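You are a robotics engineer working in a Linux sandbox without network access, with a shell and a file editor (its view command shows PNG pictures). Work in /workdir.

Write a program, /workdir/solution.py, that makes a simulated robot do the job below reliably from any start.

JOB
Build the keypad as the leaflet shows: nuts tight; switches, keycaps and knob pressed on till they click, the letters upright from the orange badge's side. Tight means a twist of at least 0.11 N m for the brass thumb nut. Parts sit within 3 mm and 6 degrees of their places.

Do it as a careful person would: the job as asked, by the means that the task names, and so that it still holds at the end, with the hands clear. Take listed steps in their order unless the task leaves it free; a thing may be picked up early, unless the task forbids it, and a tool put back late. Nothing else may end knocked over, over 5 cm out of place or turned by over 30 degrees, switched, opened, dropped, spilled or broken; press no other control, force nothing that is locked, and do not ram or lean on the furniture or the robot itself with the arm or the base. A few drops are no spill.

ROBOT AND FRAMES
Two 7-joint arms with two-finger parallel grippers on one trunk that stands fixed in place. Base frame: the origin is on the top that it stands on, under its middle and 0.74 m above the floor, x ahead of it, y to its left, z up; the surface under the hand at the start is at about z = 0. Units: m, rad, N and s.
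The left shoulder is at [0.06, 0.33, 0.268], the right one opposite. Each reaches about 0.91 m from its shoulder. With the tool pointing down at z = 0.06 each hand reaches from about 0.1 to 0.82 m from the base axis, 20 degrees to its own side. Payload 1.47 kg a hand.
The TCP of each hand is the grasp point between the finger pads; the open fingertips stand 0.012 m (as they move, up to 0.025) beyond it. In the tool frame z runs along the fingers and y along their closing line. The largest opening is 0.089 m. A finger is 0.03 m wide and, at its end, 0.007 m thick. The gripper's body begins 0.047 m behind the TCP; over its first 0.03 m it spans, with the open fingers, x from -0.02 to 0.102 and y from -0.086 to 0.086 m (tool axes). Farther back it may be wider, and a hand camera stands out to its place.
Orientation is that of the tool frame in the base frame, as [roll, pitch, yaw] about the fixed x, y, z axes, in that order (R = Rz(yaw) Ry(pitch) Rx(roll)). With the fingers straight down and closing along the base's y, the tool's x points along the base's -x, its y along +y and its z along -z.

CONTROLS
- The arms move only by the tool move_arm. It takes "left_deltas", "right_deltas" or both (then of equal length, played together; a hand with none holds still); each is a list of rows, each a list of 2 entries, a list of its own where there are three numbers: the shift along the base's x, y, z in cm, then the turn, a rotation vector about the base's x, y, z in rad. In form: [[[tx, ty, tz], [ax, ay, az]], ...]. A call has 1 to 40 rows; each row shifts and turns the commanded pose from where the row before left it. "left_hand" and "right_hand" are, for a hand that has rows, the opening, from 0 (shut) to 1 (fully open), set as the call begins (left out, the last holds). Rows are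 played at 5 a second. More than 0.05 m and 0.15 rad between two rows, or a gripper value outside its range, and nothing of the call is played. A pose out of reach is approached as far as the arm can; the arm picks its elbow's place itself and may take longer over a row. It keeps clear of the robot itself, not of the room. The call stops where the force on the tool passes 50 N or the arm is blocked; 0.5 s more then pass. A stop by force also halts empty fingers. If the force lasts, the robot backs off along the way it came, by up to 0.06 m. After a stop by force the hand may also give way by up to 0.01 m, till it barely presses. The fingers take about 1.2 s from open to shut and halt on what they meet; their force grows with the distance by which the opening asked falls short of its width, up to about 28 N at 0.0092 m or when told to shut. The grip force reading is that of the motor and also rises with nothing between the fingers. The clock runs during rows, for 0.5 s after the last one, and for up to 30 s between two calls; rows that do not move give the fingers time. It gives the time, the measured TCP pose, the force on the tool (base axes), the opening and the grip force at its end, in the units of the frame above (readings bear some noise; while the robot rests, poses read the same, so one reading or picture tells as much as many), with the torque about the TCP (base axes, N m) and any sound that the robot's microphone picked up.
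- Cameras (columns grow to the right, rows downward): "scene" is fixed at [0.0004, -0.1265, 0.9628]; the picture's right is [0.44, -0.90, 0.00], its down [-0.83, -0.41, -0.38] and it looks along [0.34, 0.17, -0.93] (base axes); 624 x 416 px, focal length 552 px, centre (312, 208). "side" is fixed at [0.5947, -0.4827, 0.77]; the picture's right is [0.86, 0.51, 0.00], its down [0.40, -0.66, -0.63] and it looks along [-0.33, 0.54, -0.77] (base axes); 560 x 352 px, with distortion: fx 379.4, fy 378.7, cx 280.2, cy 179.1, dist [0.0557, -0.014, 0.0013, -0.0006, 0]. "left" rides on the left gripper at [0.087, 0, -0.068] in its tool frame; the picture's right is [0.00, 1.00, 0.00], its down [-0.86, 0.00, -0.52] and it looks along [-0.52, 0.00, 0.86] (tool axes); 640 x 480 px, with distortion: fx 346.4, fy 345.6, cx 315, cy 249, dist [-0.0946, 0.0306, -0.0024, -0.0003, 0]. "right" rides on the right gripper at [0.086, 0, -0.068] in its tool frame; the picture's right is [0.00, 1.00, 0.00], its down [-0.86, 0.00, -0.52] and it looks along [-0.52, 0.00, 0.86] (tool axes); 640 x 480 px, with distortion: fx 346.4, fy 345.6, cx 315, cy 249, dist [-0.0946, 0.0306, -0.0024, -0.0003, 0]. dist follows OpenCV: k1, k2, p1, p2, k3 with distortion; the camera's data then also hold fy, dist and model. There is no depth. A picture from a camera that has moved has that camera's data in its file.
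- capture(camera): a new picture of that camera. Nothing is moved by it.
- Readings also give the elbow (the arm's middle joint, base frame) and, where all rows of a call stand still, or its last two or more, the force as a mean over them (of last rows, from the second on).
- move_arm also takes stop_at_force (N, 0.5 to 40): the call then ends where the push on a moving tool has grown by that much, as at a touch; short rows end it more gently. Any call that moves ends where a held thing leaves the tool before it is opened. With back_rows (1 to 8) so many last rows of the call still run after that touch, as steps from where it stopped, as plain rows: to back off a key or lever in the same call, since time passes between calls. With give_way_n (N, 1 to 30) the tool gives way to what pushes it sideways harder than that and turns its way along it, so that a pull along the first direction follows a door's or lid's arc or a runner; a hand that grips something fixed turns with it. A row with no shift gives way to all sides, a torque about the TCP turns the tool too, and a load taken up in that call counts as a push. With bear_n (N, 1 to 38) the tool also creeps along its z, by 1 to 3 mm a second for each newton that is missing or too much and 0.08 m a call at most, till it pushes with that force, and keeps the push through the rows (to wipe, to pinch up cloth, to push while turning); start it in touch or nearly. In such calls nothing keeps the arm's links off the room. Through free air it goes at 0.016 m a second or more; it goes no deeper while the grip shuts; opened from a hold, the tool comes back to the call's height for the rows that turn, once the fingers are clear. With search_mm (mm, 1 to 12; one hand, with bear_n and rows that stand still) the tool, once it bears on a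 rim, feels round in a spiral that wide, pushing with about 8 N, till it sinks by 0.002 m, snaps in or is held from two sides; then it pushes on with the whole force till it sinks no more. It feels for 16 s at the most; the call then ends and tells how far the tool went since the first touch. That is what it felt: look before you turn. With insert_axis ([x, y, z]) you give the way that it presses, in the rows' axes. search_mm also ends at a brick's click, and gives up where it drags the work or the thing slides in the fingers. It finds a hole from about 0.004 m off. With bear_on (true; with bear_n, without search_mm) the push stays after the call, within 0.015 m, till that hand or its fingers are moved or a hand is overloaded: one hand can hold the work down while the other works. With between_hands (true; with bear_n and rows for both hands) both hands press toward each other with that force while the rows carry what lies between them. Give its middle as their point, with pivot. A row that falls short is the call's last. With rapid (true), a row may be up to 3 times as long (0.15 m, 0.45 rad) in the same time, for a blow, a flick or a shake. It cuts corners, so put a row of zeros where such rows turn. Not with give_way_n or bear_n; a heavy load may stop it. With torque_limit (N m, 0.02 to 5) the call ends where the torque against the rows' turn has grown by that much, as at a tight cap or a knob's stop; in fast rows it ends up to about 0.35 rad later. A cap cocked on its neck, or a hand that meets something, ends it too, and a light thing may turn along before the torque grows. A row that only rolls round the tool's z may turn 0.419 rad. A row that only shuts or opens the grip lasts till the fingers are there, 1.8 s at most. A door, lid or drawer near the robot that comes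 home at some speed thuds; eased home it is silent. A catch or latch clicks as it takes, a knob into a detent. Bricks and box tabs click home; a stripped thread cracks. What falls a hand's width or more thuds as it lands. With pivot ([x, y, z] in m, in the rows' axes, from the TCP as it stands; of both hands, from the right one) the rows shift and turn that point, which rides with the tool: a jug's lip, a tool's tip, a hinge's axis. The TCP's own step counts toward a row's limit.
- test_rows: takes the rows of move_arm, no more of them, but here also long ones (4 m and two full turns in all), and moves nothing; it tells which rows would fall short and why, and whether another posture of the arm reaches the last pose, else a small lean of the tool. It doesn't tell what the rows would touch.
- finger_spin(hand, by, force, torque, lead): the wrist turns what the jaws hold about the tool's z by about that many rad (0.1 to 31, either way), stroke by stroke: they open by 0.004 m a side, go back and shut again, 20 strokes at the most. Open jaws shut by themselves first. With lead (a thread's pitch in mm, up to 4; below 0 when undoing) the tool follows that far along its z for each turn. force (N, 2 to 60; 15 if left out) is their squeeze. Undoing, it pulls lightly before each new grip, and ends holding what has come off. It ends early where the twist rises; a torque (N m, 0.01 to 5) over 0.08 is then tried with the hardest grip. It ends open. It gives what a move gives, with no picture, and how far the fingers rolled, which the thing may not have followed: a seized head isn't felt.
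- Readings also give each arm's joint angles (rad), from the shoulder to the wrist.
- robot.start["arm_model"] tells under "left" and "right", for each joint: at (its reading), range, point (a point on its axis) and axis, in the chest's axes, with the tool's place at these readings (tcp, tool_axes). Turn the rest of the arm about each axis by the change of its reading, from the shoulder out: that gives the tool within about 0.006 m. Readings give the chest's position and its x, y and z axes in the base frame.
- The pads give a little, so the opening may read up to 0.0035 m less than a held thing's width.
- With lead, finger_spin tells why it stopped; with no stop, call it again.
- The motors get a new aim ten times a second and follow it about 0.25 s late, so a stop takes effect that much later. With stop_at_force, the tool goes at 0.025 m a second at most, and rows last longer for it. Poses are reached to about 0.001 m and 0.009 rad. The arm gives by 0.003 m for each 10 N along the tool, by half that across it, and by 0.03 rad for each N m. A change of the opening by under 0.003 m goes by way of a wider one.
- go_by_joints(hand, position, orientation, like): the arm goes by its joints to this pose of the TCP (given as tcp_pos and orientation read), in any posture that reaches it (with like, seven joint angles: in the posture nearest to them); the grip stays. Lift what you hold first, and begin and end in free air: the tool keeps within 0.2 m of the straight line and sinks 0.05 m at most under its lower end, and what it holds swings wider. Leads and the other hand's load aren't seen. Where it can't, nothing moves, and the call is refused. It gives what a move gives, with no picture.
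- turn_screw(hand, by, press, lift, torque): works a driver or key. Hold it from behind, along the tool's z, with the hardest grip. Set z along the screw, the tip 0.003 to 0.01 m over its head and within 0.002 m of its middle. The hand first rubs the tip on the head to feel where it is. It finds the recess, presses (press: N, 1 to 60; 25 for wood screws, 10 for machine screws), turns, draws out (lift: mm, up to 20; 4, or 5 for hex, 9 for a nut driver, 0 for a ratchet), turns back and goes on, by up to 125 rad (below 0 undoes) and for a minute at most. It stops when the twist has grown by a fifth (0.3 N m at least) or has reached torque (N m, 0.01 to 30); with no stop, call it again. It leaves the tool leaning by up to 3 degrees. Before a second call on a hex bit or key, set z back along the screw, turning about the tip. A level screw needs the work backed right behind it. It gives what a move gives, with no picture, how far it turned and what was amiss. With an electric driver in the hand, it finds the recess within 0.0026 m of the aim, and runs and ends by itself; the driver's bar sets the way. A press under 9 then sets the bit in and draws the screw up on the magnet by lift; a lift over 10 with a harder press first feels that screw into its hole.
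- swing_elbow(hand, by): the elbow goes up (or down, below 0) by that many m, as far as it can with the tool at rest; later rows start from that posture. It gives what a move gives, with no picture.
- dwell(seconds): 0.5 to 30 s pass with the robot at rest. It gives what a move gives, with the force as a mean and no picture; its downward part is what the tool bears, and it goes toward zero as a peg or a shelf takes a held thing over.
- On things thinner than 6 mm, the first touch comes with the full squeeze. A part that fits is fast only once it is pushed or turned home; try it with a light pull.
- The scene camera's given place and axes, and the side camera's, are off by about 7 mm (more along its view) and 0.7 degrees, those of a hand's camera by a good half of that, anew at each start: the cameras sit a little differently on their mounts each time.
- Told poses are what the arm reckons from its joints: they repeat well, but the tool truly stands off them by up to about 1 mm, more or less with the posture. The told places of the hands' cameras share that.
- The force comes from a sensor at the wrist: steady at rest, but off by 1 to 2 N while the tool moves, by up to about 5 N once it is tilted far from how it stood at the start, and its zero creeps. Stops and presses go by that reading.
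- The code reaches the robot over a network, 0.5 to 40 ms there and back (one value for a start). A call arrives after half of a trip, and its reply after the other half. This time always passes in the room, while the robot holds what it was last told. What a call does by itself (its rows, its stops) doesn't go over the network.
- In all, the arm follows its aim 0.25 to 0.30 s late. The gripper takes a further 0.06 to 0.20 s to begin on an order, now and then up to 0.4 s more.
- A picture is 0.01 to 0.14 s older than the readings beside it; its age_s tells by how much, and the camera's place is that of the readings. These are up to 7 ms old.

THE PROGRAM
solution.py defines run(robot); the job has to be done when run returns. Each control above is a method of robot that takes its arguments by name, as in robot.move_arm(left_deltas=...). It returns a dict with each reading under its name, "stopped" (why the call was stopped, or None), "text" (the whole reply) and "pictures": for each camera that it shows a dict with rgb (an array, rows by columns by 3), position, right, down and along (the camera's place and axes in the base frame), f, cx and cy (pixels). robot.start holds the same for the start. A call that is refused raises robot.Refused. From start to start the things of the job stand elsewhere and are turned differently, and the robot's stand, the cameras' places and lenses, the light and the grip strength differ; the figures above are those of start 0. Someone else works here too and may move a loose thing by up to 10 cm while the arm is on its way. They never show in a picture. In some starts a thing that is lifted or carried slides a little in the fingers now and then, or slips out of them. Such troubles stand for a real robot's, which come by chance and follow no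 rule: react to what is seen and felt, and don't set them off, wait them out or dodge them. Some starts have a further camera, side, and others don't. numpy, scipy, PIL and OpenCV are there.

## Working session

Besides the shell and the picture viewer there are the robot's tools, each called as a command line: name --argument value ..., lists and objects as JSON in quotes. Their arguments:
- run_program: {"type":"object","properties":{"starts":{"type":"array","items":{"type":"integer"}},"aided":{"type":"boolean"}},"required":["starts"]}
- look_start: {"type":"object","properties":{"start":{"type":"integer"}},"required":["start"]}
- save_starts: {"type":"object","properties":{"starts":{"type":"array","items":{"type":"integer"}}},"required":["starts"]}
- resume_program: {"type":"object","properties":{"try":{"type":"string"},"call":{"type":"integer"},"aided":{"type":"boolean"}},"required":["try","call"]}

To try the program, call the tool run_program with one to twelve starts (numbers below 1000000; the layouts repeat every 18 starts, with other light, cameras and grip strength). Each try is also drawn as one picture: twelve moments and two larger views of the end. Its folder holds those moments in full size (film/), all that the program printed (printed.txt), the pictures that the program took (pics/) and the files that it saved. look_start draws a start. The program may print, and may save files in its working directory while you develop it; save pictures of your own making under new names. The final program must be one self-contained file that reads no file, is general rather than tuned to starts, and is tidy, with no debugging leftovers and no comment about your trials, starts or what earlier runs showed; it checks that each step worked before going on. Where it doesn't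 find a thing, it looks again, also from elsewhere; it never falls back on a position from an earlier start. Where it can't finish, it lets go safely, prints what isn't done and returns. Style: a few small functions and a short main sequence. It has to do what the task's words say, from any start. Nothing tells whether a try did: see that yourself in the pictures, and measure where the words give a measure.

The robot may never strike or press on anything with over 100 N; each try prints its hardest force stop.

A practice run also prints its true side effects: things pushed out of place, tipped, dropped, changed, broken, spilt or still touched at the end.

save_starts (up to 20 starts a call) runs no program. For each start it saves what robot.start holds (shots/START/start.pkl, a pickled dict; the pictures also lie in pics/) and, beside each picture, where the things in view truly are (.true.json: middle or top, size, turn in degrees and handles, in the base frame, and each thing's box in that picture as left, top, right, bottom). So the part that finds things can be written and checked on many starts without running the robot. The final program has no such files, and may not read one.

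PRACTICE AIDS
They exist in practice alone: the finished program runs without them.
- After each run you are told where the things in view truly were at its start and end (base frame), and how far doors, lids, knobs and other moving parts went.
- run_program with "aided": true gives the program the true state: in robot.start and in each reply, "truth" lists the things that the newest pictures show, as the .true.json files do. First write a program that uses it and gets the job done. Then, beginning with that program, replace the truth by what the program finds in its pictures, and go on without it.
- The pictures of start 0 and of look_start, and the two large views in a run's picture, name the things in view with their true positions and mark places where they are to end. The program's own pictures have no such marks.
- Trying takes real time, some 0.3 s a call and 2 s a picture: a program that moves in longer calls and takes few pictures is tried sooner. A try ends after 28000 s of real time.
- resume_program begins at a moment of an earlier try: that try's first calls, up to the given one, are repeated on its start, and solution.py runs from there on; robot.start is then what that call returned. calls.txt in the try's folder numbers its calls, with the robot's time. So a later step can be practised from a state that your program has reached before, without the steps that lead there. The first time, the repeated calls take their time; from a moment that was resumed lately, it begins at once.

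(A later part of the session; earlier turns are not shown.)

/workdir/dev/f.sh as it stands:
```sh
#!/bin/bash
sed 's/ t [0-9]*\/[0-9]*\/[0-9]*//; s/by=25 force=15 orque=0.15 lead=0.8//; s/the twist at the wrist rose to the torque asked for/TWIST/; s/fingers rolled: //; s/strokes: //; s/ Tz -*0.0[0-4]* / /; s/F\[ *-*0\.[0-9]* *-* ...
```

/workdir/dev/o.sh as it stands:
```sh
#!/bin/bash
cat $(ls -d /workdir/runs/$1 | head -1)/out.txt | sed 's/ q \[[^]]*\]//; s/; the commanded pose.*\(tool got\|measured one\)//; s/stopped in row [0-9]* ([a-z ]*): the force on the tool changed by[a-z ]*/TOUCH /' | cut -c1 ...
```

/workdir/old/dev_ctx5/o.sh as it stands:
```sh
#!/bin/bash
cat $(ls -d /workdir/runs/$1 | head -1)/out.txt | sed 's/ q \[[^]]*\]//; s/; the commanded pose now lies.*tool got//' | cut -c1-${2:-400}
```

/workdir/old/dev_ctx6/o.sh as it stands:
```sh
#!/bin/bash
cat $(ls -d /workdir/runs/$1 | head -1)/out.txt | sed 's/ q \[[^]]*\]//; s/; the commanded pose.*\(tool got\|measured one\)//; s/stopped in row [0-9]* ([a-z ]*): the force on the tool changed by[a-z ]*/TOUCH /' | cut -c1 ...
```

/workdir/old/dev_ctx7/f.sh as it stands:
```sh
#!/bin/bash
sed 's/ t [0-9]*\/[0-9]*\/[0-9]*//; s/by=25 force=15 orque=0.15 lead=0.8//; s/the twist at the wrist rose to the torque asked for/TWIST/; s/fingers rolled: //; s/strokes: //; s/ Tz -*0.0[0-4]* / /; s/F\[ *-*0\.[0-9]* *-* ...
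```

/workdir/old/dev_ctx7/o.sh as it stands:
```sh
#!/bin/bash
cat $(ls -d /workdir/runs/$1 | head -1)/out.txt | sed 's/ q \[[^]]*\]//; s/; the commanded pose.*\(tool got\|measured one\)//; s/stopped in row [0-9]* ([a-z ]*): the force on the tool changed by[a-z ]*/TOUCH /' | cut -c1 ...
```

```bash
cd /workdir; dev/o.sh 028_start73 | dev/f.sh 170 | grep -v ' go ' | grep -v 'inspect base' | grep -B6 -A1 'met something' | head -40; echo; dev/o.sh 028_start89 | dev/f.sh 170 | grep -v ' go ' | grep -B6 -A1 'met something'; echo;  dev/o.sh 028_start86 | dev/f.sh 170 | grep -B7 -A1 'slipped'; dev/o.sh 028_start77 | dev/f.sh 170 | grep -B4 -A1 'slipped'
```

```text
 inspect switch pic 64 share 0.84 col 0.51 [182.4 280.7 8. ] yaw -115.8 tilt 98.7 ERR [-0.5 -0.5 -0.2] dy -4.8 tt 99
 SHIFT switch [182.4 280.7 8. ] yaw -115.8 tilt 98.7
 GRASP switch left hold [-8.5 -0. 27.6] w 14
 follow switch pic 65 share 0.83 moved [-0.4 0.1 -0.6] [ 0. -0.1 0.1] ERR [-0.4 0.2 -0.5] dy -5.4 tt 99
 #264 mo l [168.9 247.8 49.4] y-112 l55 _hand=0.243 F[-1.6 -2.4 -0.8] Tz -0.08 w 22.0 ["left hand out of reach, approached as far as the arm can: row 5 (row 5: the arm wo
 #265 mo l [174.8 263.3 37.8] y-112 l55 force=4 F[-1.1 -2.3 -0.4] w 22.0 
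Trying again: the fingers met something on their way to the switch.
 #266 mo l [166.9 241.8 75.7] y-112 l55 force=7 F[-1.1 -2.4 -0.9] w 22.0 
--
 inspect switch pic 69 share 0.75 col 0.66 [182.2 280.9 8.2] yaw -22.6 tilt 101.6 ERR [-0.8 -0.2 -0.4] dy -1.6 tt 99
 SHIFT switch [182.2 280.9 8.2] yaw -22.6 tilt 101.6
 GRASP switch left hold [-8.3 0. 27.3] w 14
 follow switch pic 70 share 0.80 moved [ 0.3 -0.2 -0.5] [0. 0. 2.6] ERR [-0.3 0.2 -0.5] dy -2.1 tt 99
 #279 mo l [167.7 246.1 58.5] y-113 l55 _hand=0.244 F[-1.4 -2.5 -0.7] w 21.6 ["left hand out of reach, approached as far as the arm can: row 3 (row 3: the arm would meet 
 #280 mo l [173.8 261.7 47.2] y-113 l55 force=4 F[-1.6 -2.3 -0.7] Tz -0.08 w 21.6 
Trying again: the fingers met something on their way to the switch.
 #281 mo l [163.9 240.1 84.6] y-113 l55 force=7 F[-1.4 -2.3 -1. ] Tz -0.07 w 21.6 
--
 SHIFT switch [182.4 281.1 7.6] yaw -110.6 tilt 98.7
 #292 go_by_joints l REFUSED [171.2 253.6 77.1] [1.25, -0.6, 0.0, 3.07, -0.42, 1.19, -0.45] it found no way there; nothing moved
 GRASP switch left hold [-8.5 0. 25.1] w 14
 follow switch pic 75 share 0.79 moved [-0.3 -0. -0.2] [ 0. -0.1 0.2] ERR [-0.4 0. -0.8] dy -1.2 tt 99
 #295 mo l [169.1 247.9 55.4] y-112 l55 _hand=0.242 F[-1.2 -2. -0.7] Tz -0.06 w 22.0 ["left hand out of reach, approached as far as the arm can: row 3 (row 3: the arm wou
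 #296 mo l [174.8 262.9 44.3] y-112 l55 force=4 F[-1.3 -2. -0.6] Tz -0.07 w 22.0 
Trying again: the fingers met something on their way to the switch.
 #297 mo l [166.4 242.2 82.2] y-112 l55 force=7 F[-1.4 -2.1 -1. ] Tz -0.07 w 22.0 

 inspect nut pic 43 share 0.80 col 0.71 [155.6 356.8 0.1] yaw 56.0 tilt 0.0 ERR [-0.4 -0.2 -0.6] dy 0.0 tt 0
 SHIFT nut [155.6 356.8 0.1] yaw 56.0 tilt 0.0
 GRASP nut left hold [13. 0. 28.7] w 18
 follow nut pic 44 share 0.89 moved [ 0.1 -0.1 -0. ] [-0. 0. -0.2] ERR [-0.2 -0.1 -0.6] dy 0.0 tt 0
 #167 mo l [172.7 355.7 47.5] y-184 l-35 _hand=0.278 F[ 0.2 -0.9 1.3] Tz -0.08 w 24.4 
 #168 mo l [172. 355.8 46.2] y-184 l-35 force=4 F[ 0.1 -0.8 1.1] Tz -0.07 w 24.4 ["left hand out of reach, approached as far as the arm can: row 2 (row 2: the arm would m
Trying again: the fingers met something on their way to the nut.
 #169 mo l [187.1 354.6 90.6] y-184 l-35 force=7 F[ 0.4 -0.8 1.1] Tz -0.07 w 24.4 

 FASTEN lay_on gap 20.3 -> 10.5 False
 #57 mo r [ 264.3 -131.6 100.8] y-91 l0 force=7 w 42.2 
 #58 go r [ 264.4 -131.5 93.4] y-91 l0 w 42.2 
 #59 mo r [ 214.2 -130.4 93.2] y-91 l0 w 42.2 
 bring foam pic 16 share 0.65 moved [ 0.2 0.2 -3. ] [ 0. -4.3 0.2] ERR [ 0.5 0.7 -0.4] dy 0.1 tt 5
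 #61 mo r [ 314.6 -133.4 92.9] y-91 l0 w 42.2 
 bring foam pic 17 share 0.96 moved [ 0.1 0. -1.9] [ 0. -5.4 -0.1] ERR [0.6 0.8 0.3] dy -0.3 tt 5
Trying again: the foam has slipped in the fingers.
 #63 go r [236.7 83.8 86.6] y-60 l-5 w 42.2 
 #94 mo l [429.3 240.1 24.8] y-180 l0 force=4 w 58.7 
 follow base pic 23 share 0.87 moved [-0.2 0.1 -0.2] [-0. 0.2 0.1] ERR [-0.5 -0. -0.2] dy 0.1 tt 0
 #96 mo l [429.1 240. 24.8] y-180 l0 _hand=0.443 Tz -0.08 w 52.1 
 #97 mo l [429.2 240.4 64.9] y-180 l0 force=18 w 39.5 stopped in row 6 (left hand): the held thing left the tool; the commanded p 
Trying again: the base has slipped out of the fingers.
 #98 mo l [429.2 240.4 115. ] y-180 l0 force=7 w 39.5 
```

```bash
cd /workdir; dev/o.sh 028_start87 | dev/f.sh 170 | awk '/#23[0-9] /{p=1} /#256/{p=0} p' | head -30; echo; dev/o.sh 028_start86 | dev/f.sh 170 | awk '/STEP foam/{p=1} /#58 /{p=0} p'; grep -h "out of reach" runs/028_*/out.txt | sed 's/.*out of reach//' | cut -c1-100 | sort | uniq -c; grep -l REFUSED runs/028_*/out.txt; grep -c REFUSED runs/028_*/out.txt
```

```text
 #230 mo l [313. 11.2 104.1] y90 l0 w 14.4 
 #231 mo l [313.7 11.9 64.6] y90 l0 w 14.4 
 #232 mo l [313.8 11.7 64.6] y90 l-1 w 14.4 
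 #233 mo l [314. 11. 55.4] y90 l-0 force=7 w 14.4 TOUCH ['heard: snap']
 #234 mo l [314. 10.9 55.4] y90 l-0 force=15 w 14.4 TOUCH 
 FASTEN press_on gap 10.1 -> 0.9 True
 #235 mo l [314. 10.9 55.2] y-270 l-0 _hand=0.241 w 21.1 
 #236 mo l [313.2 11.1 105.6] y-270 l-0 force=7 w 21.1 
== STEP switch call 236 t 1287
 #237 mo l [313.1 11.1 105.4] y-270 l-0 _hand=1.0 w 88.9 
 #238 go l [ 248.4 -102.3 63.6] y-270 l0 w 88.9 
 #240 go l [ 270.6 -140.3 64.2] y-30 l0 w 88.9 
 inspect switch pic 61 share 0.84 col 0.71 [ 248.3 -128.1 8.4] yaw 48.6 tilt 0.1 ERR [ 0.3 -0.1 0.3] dy -0.4 tt 0
 #242 go l [ 245.4 -126.4 88. ] y-41 l0 w 88.9 
 GRASP switch left hold [-3.5 -0. 29.8] w 14
 follow switch pic 62 share 0.87 moved [ 0.4 -0.2 0. ] [ 0. -0. 0.] ERR [0.7 0.1 0.3] dy -0.4 tt 0
 #244 mo l [ 246.2 -126. 58.3] y-41 l0 _hand=0.242 w 20.7 
 #245 mo l [ 246.2 -126. 37.8] y-41 l0 force=4 w 20.7 
 follow switch pic 63 share 0.81 moved [-0.1 -0.3 0. ] [ 0. 0. -0.4] ERR [ 0.9 -0.2 0.3] dy -0.7 tt 0
 #247 mo l [ 246.3 -126.1 38.2] y-41 l0 _hand=0.028 w 14.4 
 #248 mo l [ 245.8 -125.8 88.6] y-41 l0 force=7 w 14.4 
 #249 go l [313.7 -9.7 104.5] y90 l-0 w 14.4 
 bring switch pic 64 share 0.80 moved [ 0. -0. -0.4] [0.1 0.5 0. ] ERR [ 0.7 1. -0.4] dy -0.1 tt 0
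 #251 mo l [313.9 -11. 104.6] y-270 l-1 w 14.4 
 #252 mo l [314. -9.9 64.6] y-270 l-1 w 14.4 
 #253 mo l [314.2 -11. 65.8] y90 l-1 w 14.4 
 #254 mo l [313.1 -9.8 65.1] y90 l-1 w 14.4 
 #255 mo l [313.8 -9.5 55.4] y90 l-1 force=7 w 14.4 TOUCH ['heard: snap']

== STEP foam call 2 t 4
 #3 go l [300.2 89.8 269.7] y-0 l0 w 88.9 
 #4 mo l [299.7 89.5 270.3] y0 l0 _hand=0.247 w 22.0 
 #6 mo l [299.7 89.5 270.3] y0 l0 _hand=0.562 w 50.2 
 #8 mo l [299.7 89.5 270.2] y0 l0 _hand=1.0 w 88.9 
 #11 go l [299.9 300.2 270.1] y20 l-0 w 88.9 
 #13 go l [279.5 359.9 269.6] y-180 l0 w 88.9 
 #15 go l [229.6 99.5 270.1] y-180 l0 w 88.9 
 #17 go l [269.9 400.3 459.9] y-90 l-0 w 88.9 
 #18 go r [299.8 -89.6 269.1] y0 l0 w 88.9 
 #19 mo r [299.9 -89.9 270.1] y-0 l0 _hand=0.247 w 22.0 
 #21 mo r [299.9 -89.9 270.1] y-0 l0 _hand=0.562 w 50.2 
 #23 mo r [299.9 -89.9 270.1] y-0 l0 _hand=1.0 w 88.9 
 #26 go r [ 299.2 -300.4 269.8] y-20 l0 w 88.9 
 #28 go r [ 279.7 -360.1 269.9] y-180 l0 w 88.9 
 #30 go r [229.3 -99.3 269.6] y-180 l0 w 88.9 
 SURVEY base(265,-132) foam(363,70) circuit(364,-150) plate(284,239) white(267,-327) green(304,88) nut(163,260) yellow(439,-287) switch(112,-41) knob(168,-270) switch(255
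 #32 go r [ 272.5 -131.9 129.5] y-180 l-0 w 88.9 
 #34 go r [ 261.8 -125.6 128.6] y-60 l0 w 88.9 
 inspect base pic 9 share 0.65 col 1.69 [ 264.8 -131.7 8. ] yaw -90.8 tilt 0.1 ERR [-0.2 0.3 -0.7] dy 0.2 tt 0
 #36 go r [356.6 73.3 126. ] y-30 l0 w 88.9 
 #38 go r [369.2 73.7 125.3] y-150 l-0 w 88.9 
 inspect foam pic 11 share 0.85 col 1.48 [363. 70.6 16.4] yaw -90.1 tilt 0.1 ERR [-0. 0.6 -1.1] dy -0.1 tt 0
 #40 go r [362.8 70.6 88. ] y-90 l-0 w 88.9 
 GRASP foam right hold [ 0. 0. 21.5] w 42
 follow foam pic 12 share 0.96 moved [-0.1 -0.3 0.2] [ 0. -0.2 -0.1] ERR [-0.3 0.7 -0.8] dy -0.2 tt 0
 #42 mo r [362.9 70.3 58.3] y-90 l-0 _hand=0.551 w 48.6 
 #43 mo r [363.2 70.3 37.3] y-90 l-0 force=4 w 48.6 
 follow foam pic 13 share 0.88 moved [0.3 0.6 0.2] [ 0. -0.1 0. ] ERR [ 0.2 0.4 -0.6] dy -0.2 tt 0
 #45 mo r [363.2 70.4 37.5] y-90 l-0 _hand=0.439 w 42.2 
 #46 mo r [362.9 70.3 87.8] y-90 l-0 force=7 w 42.2 
 #47 go r [ 264.8 -132.6 93.1] y-91 l0 w 42.2 
 #48 mo r [ 214.9 -131.3 93.3] y-91 l0 w 42.2 
 bring foam pic 14 share 0.96 moved [ 0. -0. 0.2] [ 0. 0. -0.2] ERR [0. 0.8 0.6] dy 0.0 tt 0
 #50 mo r [ 314.7 -132.8 93.6] y-91 l0 w 42.2 
 bring foam pic 15 share 0.95 moved [ 0. -0. 0.3] [ 0. 0. -0.2] ERR [-0.3 0.4 -0. ] dy -0.1 tt 1
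 #52 mo r [ 264. -131.7 93.1] y-91 l0 w 42.2 
 #53 mo r [ 264.4 -131.5 61. ] y-91 l0 w 42.2 
 #54 mo r [ 264.3 -131.6 61.6] y-91 l0 w 42.2 
 #55 mo r [ 264.3 -131.8 60.3] y-91 l0 w 42.2 
 #56 mo r [ 264.7 -131.4 50.5] y-91 l0 force=4 w 42.2 TOUCH 
 FASTEN lay_on gap 20.3 -> 10.5 False
 #57 mo r [ 264.3 -131.6 100.8] y-91 l0 force=7 w 42.2 
      1 , approached as far as the arm can: row 2 (row 2: the arm would meet the robot's body; s"]
      2 , approached as far as the arm can: row 3 (row 3: the arm would meet the robot's body; s"]
      1 , approached as far as the arm can: row 5 (row 5: the arm would meet the robot's body; s"]
runs/028_start73/out.txt
runs/028_start88/out.txt
runs/028_start73/out.txt:1
runs/028_start76/out.txt:0
runs/028_start77/out.txt:0
runs/028_start81/out.txt:0
runs/028_start84/out.txt:0
runs/028_start85/out.txt:0
runs/028_start86/out.txt:0
runs/028_start87/out.txt:0
runs/028_start88/out.txt:5
runs/028_start89/out.txt:0
```

```bash
cd /workdir; grep -c "heard: pop" runs/028_*/out.txt runs/020_*/out.txt; grep -h "heard" runs/028_*/out.txt | sed 's/.*\(ac*h*_mm=[0-9]*\|force=[0-9]*\).*heard/\1 heard/; s/ *#[0-9]* .*\] y.* l-*[0-9]* //; s/F\[.*heard/ heard/' | cut -c1-70 | sort | uniq -c; grep -h "FASTEN press" runs/028_*/out.txt | awk '{print $6}' | sort -n | tr '\n' ' '; grep -h -A1 REFUSED runs/028_start88/out.txt | cut -c1-200
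```

```text
runs/028_start73/out.txt:0
runs/028_start76/out.txt:0
runs/028_start77/out.txt:0
runs/028_start81/out.txt:0
runs/028_start84/out.txt:0
runs/028_start85/out.txt:0
runs/028_start86/out.txt:0
runs/028_start87/out.txt:1
runs/028_start88/out.txt:0
runs/028_start89/out.txt:0
runs/020_start36/out.txt:0
runs/020_start37/out.txt:0
runs/020_start38/out.txt:0
runs/020_start39/out.txt:1
runs/020_start41/out.txt:3
runs/020_start42/out.txt:0
runs/020_start43/out.txt:1
runs/020_start44/out.txt:0
runs/020_start46/out.txt:0
runs/020_start47/out.txt:1
     39 ear_n=12 ch_mm=3  heard: snap']
      1 force=15 heard: pop']
     39 force=7 heard: snap']
-1.8 -1.7 -1.6 -1.6 -1.4 -1.3 -1.3 -1.3 -1.2 -1.2 -1.2 -1.2 -1.2 -1.1 -1.1 -1.1 -1.1 -1.1 -1.1 -1.0 -1.0 -1.0 -1.0 -1.0 -1.0 -0.9 -0.9 -0.9 -0.8 -0.8 -0.8 -0.8 -0.8 -0.7 -0.6 -0.6 -0.5 -0.4 -0.4 -0.3 -0.3 -0.2 -0.2 -0.2 -0.1 -0.1 0.0 0.0 0.1 0.1 0.1 0.1 0.2 0.2 0.2 0.2 0.3 0.3 0.4 0.4 0.4 0.4 0.5 0.5 0.5 0.5 0.5 0.5 0.5 0.6 0.7 0.8 0.8 0.9 0.9 1.0 1.2 1.3 1.3 1.8 2.0 2.3     #312 go_by_joints r REFUSED [280.   77.3  74.1] [0.9, 0.94, 0.0, 1.21, 0.32, 1.9, -2.81] it found no way there; nothing moved
    #313 go_by_joints r REFUSED [280.   87.3  74.1] [0.91, 0.98, 0.0, 1.15, 0.33, 1.92, -2.8] it found no way there; nothing moved
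    #314 go_by_joints r REFUSED [280.   17.3  74.1] [0.84, 0.77, 0.0, 1.51, 0.27, 1.79, -2.9] it found no way there; nothing moved
    #315 go_by_joints r REFUSED [280.   27.3  74.1] [0.85, 0.8, 0.0, 1.47, 0.27, 1.8, -2.88] it found no way there; nothing moved
    #316 go_by_joints r REFUSED [280.    7.3  74.1] [0.83, 0.75, 0.0, 1.55, 0.26, 1.77, -2.91] it found no way there; nothing moved
    #317 go r [250.3  95.1  73.8] y-270 l55  F[ 1.1 -0.6 -1.4] Tz -0.12 w 15.6 q [1.3, 1.0, -0.02, 1.1, -0.24, 1.96, 2.87] t 772/1601/33  
```

```bash
cd /workdir; cat dev/p1_geometry.py
```

```text
"""Builds the shortcut keypad: foam, circuit board, plate, nuts, switches, keycaps and knob."""
import re
from functools import cached_property, lru_cache
from itertools import product

import cv2
import numpy as np
from numpy.linalg import inv, norm
from scipy.spatial import ConvexHull
from scipy.spatial.transform import Rotation

MM, DEG = 0.001, np.pi / 180
X, Y, Z = np.eye(3)


class Trouble(Exception):
    """A step did not work out."""


# ------------------------------------------------------------------ poses (most take whole stacks)

def pose(at=(0, 0, 0), turn=(0, 0, 0)):
    """A 4x4 pose from a place and a rotation vector."""
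    at, turn = np.broadcast_arrays(np.asarray(at, float), np.asarray(turn, float))
    T = np.zeros(at.shape[:-1] + (4, 4))
    T[..., :3, :3] = Rotation.from_rotvec(turn.reshape(-1, 3).copy()).as_matrix().reshape(at.shape + (3,))
    T[..., :3, 3], T[..., 3, 3] = at, 1
    return T


def along(axis, length):
    return pose(np.multiply.outer(length, axis))


def about(axis, angle):
    return pose(turn=np.multiply.outer(angle, axis))


def with_axes(at, axes):
    return pose(at, Rotation.from_matrix(np.transpose(axes)).as_rotvec())


def apply(T, points):
    moved = np.atleast_2d(points) @ np.swapaxes(T[..., :3, :3], -1, -2) + T[..., None, :3, 3]
    return moved if np.ndim(points) > 1 else moved[..., 0, :]


def turn_between(A, B):
    return Rotation.from_matrix(B[..., :3, :3] @ np.swapaxes(A[..., :3, :3], -1, -2)).as_rotvec()


def tilt(T):
    return np.arccos(np.clip(T[..., 2, 2], -1, 1))


def level(T):
    """The same pose with its z axis set plumb."""
    return pose(T[..., :3, 3]) @ about(Z, np.arctan2(T[..., 1, 0] - T[..., 0, 1], T[..., 0, 0] + T[..., 1, 1]))


def unit(v):
    return v / np.maximum(norm(v, axis=-1, keepdims=True), 1e-12)


def from_line(points, a, b):
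    """How far the points are from the stretch between a and b."""
    share = np.clip((points - a) @ (b - a) / ((b - a) @ (b - a)), 0, 1)
    return norm(points - a - share[..., None] * (b - a), axis=-1)


def grid(*axes):
    return np.stack(np.meshgrid(*axes, indexing='ij'), -1).reshape(-1, len(axes))


def turns(count):
    return np.arange(count) * 2 * np.pi / count


DOWN = about(Y, np.pi)


# ------------------------------------------------------------------ shapes (given in mm)

def ring(z, w, d=None, corner=0.0, at=(0, 0)):
    """A rounded rectangle w by d at height z; a circle if d is None."""
    if d is None:
        xy = w / 2 * 1.004 * np.c_[np.cos(turns(24)), np.sin(turns(24))]
    else:
        xy = np.array([(sx * (w / 2 - corner + corner * np.cos(a)), sy * (d / 2 - corner + corner * np.sin(a)))
                       for sx in (-1, 1) for sy in (-1, 1) for a in np.linspace(0, np.pi / 2, 4)])
    return np.c_[xy + at, np.full(len(xy), z)] * MM


class Solid:
    """A convex body of one paint: the hull of some points."""

    def __init__(self, paint, *points):
        hull = ConvexHull(np.unique(np.vstack(points).round(7), axis=0))
        self.paint, self.corners = paint, hull.points[hull.vertices]
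        self.middle, self.half = (hull.max_bound + hull.min_bound) / 2, (hull.max_bound - hull.min_bound) / 2
        self.faces, self.normals = hull.points[hull.simplices], hull.equations[:, :3]
        self.planes = np.unique(hull.equations.round(6), axis=0)
        f, k = np.nonzero(hull.neighbors > np.arange(len(hull.simplices))[:, None])
        sides = np.stack([self.normals[f], self.normals[hull.neighbors[f, k]]], 1)
        ends = np.stack([self.faces[f, (k + 1) % 3], self.faces[f, (k + 2) % 3]], 1)
        bend = (sides[:, 0] * sides[:, 1]).sum(1)
        self.sides, self.ends, self.sharp = sides[bend < 0.9999], ends[bend < 0.9999], bend[bend < 0.9999] < 0.8

    def edges(self, eye):
        """Points and directions along the outline and the creases that face the eye."""
        step = np.clip(self.half.max() / 11, 0.5 * MM, 3 * MM)
        facing = np.einsum('ijk,ik->ij', self.sides, eye - self.ends[:, 0]) > 0
        ends = self.ends[(facing.sum(1) == 1) | (facing.all(1) & self.sharp)]
        run = ends[:, 1] - ends[:, 0]
        length = norm(run, axis=1)
        total = np.cumsum(length)
        marks = np.arange(step / 2, length.sum(), step)
        i = np.searchsorted(total, marks).clip(max=len(total) - 1)
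        return np.c_[ends[i, 1] - run[i] * ((total[i] - marks) / length[i])[:, None], unit(run[i])]

    def surface(self, step):
        """Points all over the faces, about a step apart, and their normals."""
        a, sides = self.faces[:, 0], self.faces[:, 1:] - self.faces[:, :1]
        total = np.cumsum(norm(np.cross(sides[:, 0], sides[:, 1]), axis=1) / 2) / step ** 2
        marks = np.arange(0.5, total[-1])
        i, uv = np.searchsorted(total, marks), np.outer(marks, [0.7549, 0.5698]) % 1
        uv = np.where(uv.sum(1, keepdims=True) > 1, 1 - uv, uv)
        return a[i] + np.einsum('ij,ijk->ik', uv, sides[i]), self.normals[i]

    @cached_property
    def skin(self):
        return np.vstack([self.corners, self.surface(self.half.max() / 5)[0]])

    def distance(self, points, within):
        """At least how far the points lie outside the body; worked out closely only within that reach."""
        out = np.abs(points - self.middle) - self.half
        out = norm(np.maximum(out, 0), axis=-1) + np.minimum(out.max(-1), 0)
        near = out < within
        out[near] = np.maximum(out[near], (points[near] @ self.planes[:, :3].T + self.planes[:, 3]).max(-1))
        return out

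    def hides(self, eye, points, margin):
        """Which points lie behind or inside the body, grown by the margin."""
        n, c = self.planes[:, :3], self.planes[:, 3] - margin
        start = eye @ n.T + c
        rate = points @ n.T + c - start
        t = -start / np.where(np.abs(rate) < 1e-12, 1e-12, rate)
        return np.where(rate < 0, t, 0).max(-1) < np.minimum(np.where(rate >= 0, t, 1).min(-1), 1)


class Shape:
    """Solids that move as one."""

    def __init__(self, *solids):
        self.solids, self.bodies = solids, [solid for solid in solids if solid.paint != 'hole']
        self.skin = np.vstack([solid.skin for solid in self.bodies])
        self.hull = Solid(None, *(solid.corners for solid in solids))
        self.middle, self.half = self.hull.middle, self.hull.half

    def joined(self, other, T):
        return Shape(*self.solids, *(Solid(solid.paint, apply(T, solid.corners)) for solid in other.solids))

    def hides(self, eye, points, margin):
        hidden = self.hull.hides(eye, points, margin)
        if hidden.any():
            hidden[hidden] = np.any([solid.hides(eye, points[hidden], margin) for solid in self.bodies], 0)
        return hidden

    @lru_cache(None)
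    def speckles(self, count):
        """About so many points on the outer faces, with their normals, by paint. Upright steel only mirrors."""
        step, found = np.sqrt(sum(ConvexHull(solid.corners).area for solid in self.bodies) / count), {}
        for solid in self.bodies:
            points, normals = solid.surface(step)
            gaps = [other.distance(points + out * normals, MM) for other in self.solids for out in (0.03 * MM, 1.2 * MM)]
            shown = (np.min(gaps, 0) > 0) & ((solid.paint != 'steel') | (np.abs(normals[:, 2]) > 0.9))
            found.setdefault(solid.paint, []).extend(np.c_[points, normals][shown])
        return {paint: np.float32(rows) for paint, rows in found.items() if rows}


class Thing:
    """Something in the room, and where it was last seen."""

    def __init__(self, kind, T, shape=None):
        self.kind, self.pose, self.shape = kind, T, shape or SHAPES[kind]

    @property
    def centre(self):
        return apply(self.pose, self.shape.middle)


def prism(paint, z0, z1, *outline, **where):
    return Solid(paint, ring(z0, *outline, **where), ring(z1, *outline, **where))


def mark(paint, z, *outline, **where):
    """A hole or an inlay in a face at height z."""
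    return prism(paint, z - 0.04, z + 0.04, *outline, **where)


def strip(paint, thickness, *fittings):
    return Shape(prism(paint, 0, thickness, 196, 42, 3), *(mark('hole', thickness, 5.5, at=at) for at in STUDS), *fittings)


def keycap(paint):
    return Shape(Solid(paint, ring(0, 18, 18, 1.3), ring(8.5, 17.5, 17.5, 1.6), ring(12, 15.2, 15.2, 1.7)),
                 mark('hole', 0, 5.8, 5.8))


def finger_plate(y0, y1, y1_behind, width, z0, z1, corner):
    pad = ring(y0, width, z0 - z1, corner, at=(0, (z0 + z1) / 2))[:, [0, 2, 1]]
    back = pad.copy()
    back[:, 1] = np.interp(pad[:, 2] / MM, [z1, z0], [y1_behind, y1]) * MM
    return Solid('robot', pad, back)


# A thing's origin is in the middle of its underside; x is the reading direction and y points away from the badge.
STUDS, KEYS, SHAFT = [(-87, 7), (87, 7)], [(-58 + 21 * i, 0) for i in range(5)], (55, 0)
CAPS = ['red', 'green', 'yellow', 'blue', 'white']
SHAPES = {
    'base': Shape(prism('steel', 0, 10.8, 199.6, 51.4, 4),
                  *(Solid('steel', ring(11, 4.8, at=at), ring(25.5, 4.8, at=at), ring(26.6, 3, at=at)) for at in STUDS)),
    'foam': strip('foam', 3),
    'circuit': strip('green', 1.6, prism('steel', 1.6, 5.8, 12, 12, at=SHAFT), prism('steel', 5.8, 19, 6, at=SHAFT)),
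    'plate': strip('purple', 5, *(mark('hole', 5, 14, 14, at=at) for at in KEYS), mark('hole', 5, 14.7, 14.7, at=SHAFT)),
    'nut': Shape(prism('brass', 0, 3, 12.5), Solid('brass', ring(3, 17.7), ring(9.8, 17.7), ring(10.6, 16)),
                 mark('hole', 10.6, 5.6), mark('hole', 0, 5.6)),
    'switch': Shape(prism('black', 0, 4.5, 13.7, 13.7), prism('black', 4.5, 4.8, 14.7, 14.7),
                    Solid('white', ring(4.8, 14.7, 14.7, 1), ring(9.9, 13.8, 13.8, 1), ring(10.7, 12.4, 12.4, 1)),
                    prism('red', 10.7, 11.2, 6.3, 6.3), prism('red', 11.2, 15.8, 3.6, 3.6, 1.5)),
    'knob': Shape(Solid('black', ring(0, 19.5), ring(14.3, 19.5), ring(15.8, 17.4)), mark('steel', 15.8, 16.2),
                  mark('hole', 0, 6.5)),
    **{colour: keycap(colour) for colour in CAPS},
    'board': Shape(prism('wood', 0, 8, 560, 250, 8), *(prism('wood', 8, 17, 6, 26, at=(x, 88)) for x in (-125, -15, 95, 205)),
                   *(prism('wood', 8, 17, 26, 6, at=(-238, y)) for y in (-45, 65))),
    'leaflet': Shape(Solid('paper', ring(0, 422, 200, at=(0, 97)), ring(262, 422, 3, at=(0, 149)))),
    # The robot's camera stand and the columns of its arms, in the base frame.
    'stand': Shape(prism('robot', 0, 45, 102), prism('robot', 45, 92, 72), prism('robot', 90, 106, 190, 58, 6, at=(-22, 0)),
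                   Solid('robot', ring(100, 36, at=(-2, 0)), ring(700, 36, at=(-150, 0)))),
    'columns': Shape(*(prism('robot', 0, top, w, at=(60, y)) for y in (-330, 330) for top, w in ((12, 127), (330, 96)))),
}

# A finger's origin is in the middle of its pad's end, with y pointing outward.
FINGER = Shape(finger_plate(0, 2, 2, 28, -1, -37.1, 0.6), finger_plate(2, 6.7, 8.35, 32.6, 0, -38, 3),
               finger_plate(5, 13.85, 13.95, 16.9, -11.1, -45, 0.3),
               Solid('robot', *[ring(x, 11.9, at=(10.95, -45.4))[:, [2, 0, 1]] for x in (-13.8, 13.8)]))
LINKAGE = Shape(Solid('robot', MM * np.array([(x, y, z) for x in (-15, 15) for y, z in
                                              ((3, -44), (18, -45), (42, -58), (42, -85), (-12, -85))])))
OPEN = 88.9 * MM


def tip_reach(width):
    """How far the fingertips stand beyond the TCP at this opening."""
    return -31.9 * MM + np.sqrt((56.3 * MM) ** 2 - (width / 2 - 8.6 * MM) ** 2)


def finger_poses(width):
    return about(Z, turns(2)) @ pose([0, width / 2, tip_reach(width)])


def balls(points, radius):
    return np.concatenate([points, np.broadcast_to(radius, points.shape[:-1])[..., None]], -1)


@lru_cache(300)
def hand_balls(width):
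    """Balls (x, y, z, radius) in the tool frame that cover the hand, with a margin where it is bulky."""
    finger = np.vstack([grid(np.linspace(-14, 14, 7), [0, 7], [-4, -9, -15, -22, -30]), grid(np.linspace(-14, 14, 7), [1, 6.7], [0]),
                        grid([-16.3, 16.3], [2, 7], [-2, -6, -12, -20, -30]), grid([-8, 0, 8], [14], [-11, -16, -22, -30]),
                        grid([-8, 0, 8], [10], [-5]), grid([-8, 0, 8], [12.5], [-8])]) * MM
    side = width / MM * 0.35 + 40
    body = [balls(grid([0], [-side, side], [-62, -85]), 21), balls(grid([0], [8 - side, side - 8], [-48]), 19),
            balls(grid([0], [-22, 22], [-78, -105, -130]), 39), balls(grid([-40], [-12, 12], [-100]), 25),
            balls(np.array([(90, 0, -80), (88, 0, -95), (60, 0, -115)]), 25), balls(grid([0], [0], [-165, -205, -240]), 53)]
    return np.vstack([balls(apply(finger_poses(width), finger).reshape(-1, 3), 0), np.vstack(body) * MM])
```

```bash
cd /workdir; cat dev/load.py dev/edit.py dev/hard.py dev/nonut.py; sed -n 1,40p tmp/x6.py; python3 - <<'E'
import json,glob
for s in range(18):
    f=glob.glob(f'/workdir/shots/{s}/pics/*scene*.true.json') or glob.glob(f'/workdir/shots/{s}/**/*.true.json',recursive=True)
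    d=json.load(open(f[0])); d=d if isinstance(d,list) else d.get('things',d)
    print(s,[(t['name'][:14],[round(x*1e3) for x in t['centre']],t['yaw'],t['tilt']) for t in d if t['name'] in('keypad base','keypad circuit board')])
E
```

```text
import sys, pickle, glob, time, json, os
for f in sorted(glob.glob('/workdir/dev/p[0-9]_*.py')): exec(compile(open(f).read(),f,'exec'))
np.set_printoptions(precision=3, suppress=True, linewidth=200)
def told_cam(p): return with_axes(p['position'],[p['right'],p['down'],p['along']])
def told_tool(r,h): return pose(r[h+'_tcp_pos'],Rotation.from_euler('xyz',r[h+'_orientation']).as_rotvec())
def overlay(v,items,box=None,k=3,step=1.5*MM):
    """items: (shape,T)"""
    uv=np.vstack([v.edge_points(s,T)[1] for s,T in items]+[np.zeros((0,2))])
    if box is None: box=(0,0,640,480)
    elif np.isscalar(box): c=(uv.max(0)+uv.min(0))/2 if len(uv) else np.array([320,240]); box=(c[0]-box,c[1]-box,c[0]+box,c[1]+box)
    x0,y0=int(box[0]),int(box[1]); w,h=int(round(box[2]-box[0])),int(round(box[3]-box[1]))
    im=cv2.warpAffine(v.rgb[:,:,::-1].astype(np.uint8),np.array([[k,0,-k*x0+(k-1)/2],[0,k,-k*y0+(k-1)/2]],float),(k*w,k*h),flags=cv2.INTER_CUBIC)
    for u in uv: cv2.circle(im,tuple(np.round((k*(u-[x0,y0])+(k-1)/2)*16).astype(int)),12,(255,0,255),-1,cv2.LINE_AA,4)
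    return im
def sheet(ims,cols,path='/workdir/tmp/a.png'):
    h=max(i.shape[0] for i in ims); w=max(i.shape[1] for i in ims)
    out=np.zeros((-(-len(ims)//cols)*h,cols*w,3),np.uint8)
    for n,i in enumerate(ims): out[n//cols*h:n//cols*h+i.shape[0],n%cols*w:n%cols*w+i.shape[1]]=i
    cv2.imwrite(path,out)
def text(im,s,y=12):
    im=np.ascontiguousarray(im); cv2.putText(im,s,(2,y),0,0.42,(0,0,0),3); cv2.putText(im,s,(2,y),0,0.42,(255,255,255),1); return im
def read_log(run):
    out=[]
    with open(glob.glob(f'/workdir/runs/{run}/log.pkl')[0],'rb') as f:
        while True:
            try: out.append(pickle.load(f))
            except Exception: return out
def view_of(l):
    p=dict(l['pic']); p['rgb']=cv2.imdecode(p['rgb'],1); return View(p,l['tool'],l['mount'],l['width'])
def ps(T): return f'{(T[:3,3]*1e3).round(1)} {np.degrees(Rotation.from_matrix(T[:3,:3]).as_euler("xyz")).round(1)}'
def rectify(v,F,a,b,k=2.0,ticks=20,gamma=0.7):
    """plane x-y of frame F; a,b ranges in mm; a runs right, b runs up"""
    A=np.arange(a[0],a[1],1/k); B=np.arange(b[1],b[0],-1/k)
    P=np.stack([*np.meshgrid(A,B),np.zeros((len(B),len(A)))],-1)*MM
    uv=v.project(apply(F,P)).astype(np.float32)
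    im=cv2.remap(np.uint8(255*(v.rgb[:,:,::-1]/255)**gamma),uv,None,cv2.INTER_CUBIC)
    if ticks:
        o=im.copy()
        for x in range(-1000,1000,ticks):
            if a[0]<=x<a[1]: cv2.line(o,(int((x-a[0])*k),0),(int((x-a[0])*k),len(B)),(255,0,255),1); cv2.putText(im,str(x),(int((x-a[0])*k)+1,10),0,0.3,(0,0,255)); cv2.putText(o,str(x),(int((x-a[0])*k)+1,10),0,0.3,(0,0,255))
            if b[0]<=x<b[1]: cv2.line(o,(0,int((b[1]-x)*k)),(len(A),int((b[1]-x)*k)),(255,0,255),1); cv2.putText(im,str(x),(1,int((b[1]-x)*k)-1),0,0.3,(0,0,255)); cv2.putText(o,str(x),(1,int((b[1]-x)*k)-1),0,0.3,(0,0,255))
        im=cv2.addWeighted(im,0.7,o,0.3,0)
    return im
def sub(path, old, new):
    s = open(path).read(); assert s.count(old) == 1, (path, s.count(old), old); open(path, 'w').write(s.replace(old, new))
def cut(path, start, end, new):
    s = open(path).read(); assert s.count(start) == 1, (start, s.count(start)); i = s.index(start); j = s.index(end, i) if end else len(s); open(path, 'w').write(s[:i] + new + s[j:])
p1, p2, p3, p4, p5, p6, p7 = ['/workdir/dev/' + n + '.py' for n in 'p1_geometry p2_view p3_room p4_find p5_arm p6_grasp p7_job'.split()]


def _run(robot):
    b = Bench(robot); b.stand_clear(); b.survey()
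    def hard(p):
        rr = min(norm((p.centre - h.arm.points[0])[:2]) for h in b.hands)
        return min(rr - 0.02, norm(p.centre[:2]) + 0.04) if p.kind in SMALL else rr - 0.05
    for kind, c in [(p.kind, p.centre) for p in sorted(b.room.all(*KIT), key=hard) if hard(p) < 0.15][:4]:
        print('== STEP', kind, (c * 1e3).round(), 'call', robot.n); b.setbacks = 0
        for _ in range(4):
            try:
                b.checked = True
                if not b.room.surveyed: b.survey(); b.checked = True
                b.get_ready()
                part = min(b.room.all(kind), key=lambda p: norm(p.centre - c))
                b.inspect(part); b.shift(part); b.get_ready(); b.inspect(part); break
            except Trouble as t:
                print(f'Trying again: {t}.'); b.setbacks += 1
    b.stand_clear()


STEPS = [s for s in STEPS if s[0] != 'nut']
# offline: which parts of each layout have a feasible grasp, from the truth
import sys; sys.path.insert(0,'/workdir/dev'); sys.path.insert(0,'/workdir/tmp')
exec(open('/workdir/dev/lab.py').read())
from truth import truth
class R: pass
for s in map(int,sys.argv[1:]):
    r=R(); r.start=pickle.load(open(f'/workdir/shots/{s}/start.pkl','rb')); b=Bench(r); T=truth(s)
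    f=[t for t in T if 'foam' in t['name']][0]['centre']
    b.room.things.append(Thing('board',pose([f[0]-0.09,f[1]-0.07,0],-90*DEG*Z)))
    for t in T:
        if t['name'] in KIND: b.room.things.append(Thing(KIND[t['name']],true_pose(t)))
    for p in b.room.all(*KIT):
        rr=min(norm((p.centre-h.arm.points[0])[:2]) for h in b.hands); rs=norm(p.centre[:2])
        if rr<0.19 or rs<0.1 or p.kind=='circuit' and p.centre[2]<0.024:
            t0=time.time(); out=[]
            for G in ([] if p.kind=='base' else [seating_grasps(b.hands,p,pose([.3,0,.06],-90*DEG*Z))])+[shifting_grasps(b.hands,p,0),shifting_grasps(b.hands,p,1)]:
                tools,holds,widths,spans,costs=G
                hid=3*b.room.hidden(apply(hover(tools),MOUNT[:3,3]),p.centre)
                for h,c in zip(b.hands,costs):
                    o=h.options(tools,widths,spans,c+hid,p)
                    out.append(f'{h.side[0]}:'+(f'{o[0][0]:.1f}/l{np.degrees(np.arcsin(tools[o[0][1]][2,0])):.0f}/n{len(o)}' if o else '-'))
            print(s,p.kind,(p.centre[:2]*1e3).round(),f'r{rr*1e3:.0f} s{rs*1e3:.0f}',*out,f'{time.time()-t0:.1f}s')
0 [('keypad base', [315, 50, 22], -90.0, 0), ('keypad circuit', [234, -191, 18], 1.0, 0)]
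1 [('keypad base', [271, -22, 22], -159.0, 0), ('keypad circuit', [413, -100, 27], -90.0, 0)]
2 [('keypad base', [315, 50, 22], -90.0, 0), ('keypad circuit', [347, -110, 18], 3.0, 0)]
3 [('keypad base', [295, -101, 22], 81.0, 0), ('keypad circuit', [413, -250, 27], -90.0, 0)]
4 [('keypad base', [315, 0, 22], -90.0, 0), ('keypad circuit', [413, -150, 27], -90.0, 0)]
5 [('keypad base', [100, -155, 18], 113.0, 4), ('keypad circuit', [291, -338, 18], 3.0, 0)]
6 [('keypad base', [315, -50, 22], -90.0, 0), ('keypad circuit', [281, -336, 17], -40.0, 5)]
7 [('keypad base', [330, -57, 22], -104.0, 0), ('keypad circuit', [413, -200, 27], -90.0, 0)]
8 [('keypad base', [265, 0, 22], -90.0, 0), ('keypad circuit', [363, -150, 27], -90.0, 0)]
9 [('keypad base', [341, 135, 22], -97.0, 0), ('keypad circuit', [413, -100, 27], -90.0, 0)]
10 [('keypad base', [271, -24, 21], 12.0, 1), ('keypad circuit', [234, -373, 18], -145.0, 0)]
11 [('keypad base', [296, -101, 22], 88.0, 0), ('keypad circuit', [380, -248, 23], -92.0, 14)]
12 [('keypad base', [265, 0, 22], -90.0, 0), ('keypad circuit', [317, -300, 15], -166.0, 7)]
13 [('keypad base', [143, 33, 14], -86.0, 0), ('keypad circuit', [412, -267, 20], -89.0, 6)]
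14 [('keypad base', [265, -132, 22], -91.0, 0), ('keypad circuit', [363, -150, 27], -90.0, 0)]
15 [('keypad base', [315, 0, 22], -90.0, 0), ('keypad circuit', [333, -190, 23], -1.0, 3)]
16 [('keypad base', [315, -50, 22], -90.0, 0), ('keypad circuit', [413, -200, 27], -90.0, 0)]
17 [('keypad base', [265, 0, 22], -90.0, 0), ('keypad circuit', [344, -134, 26], -90.0, 25)]
```

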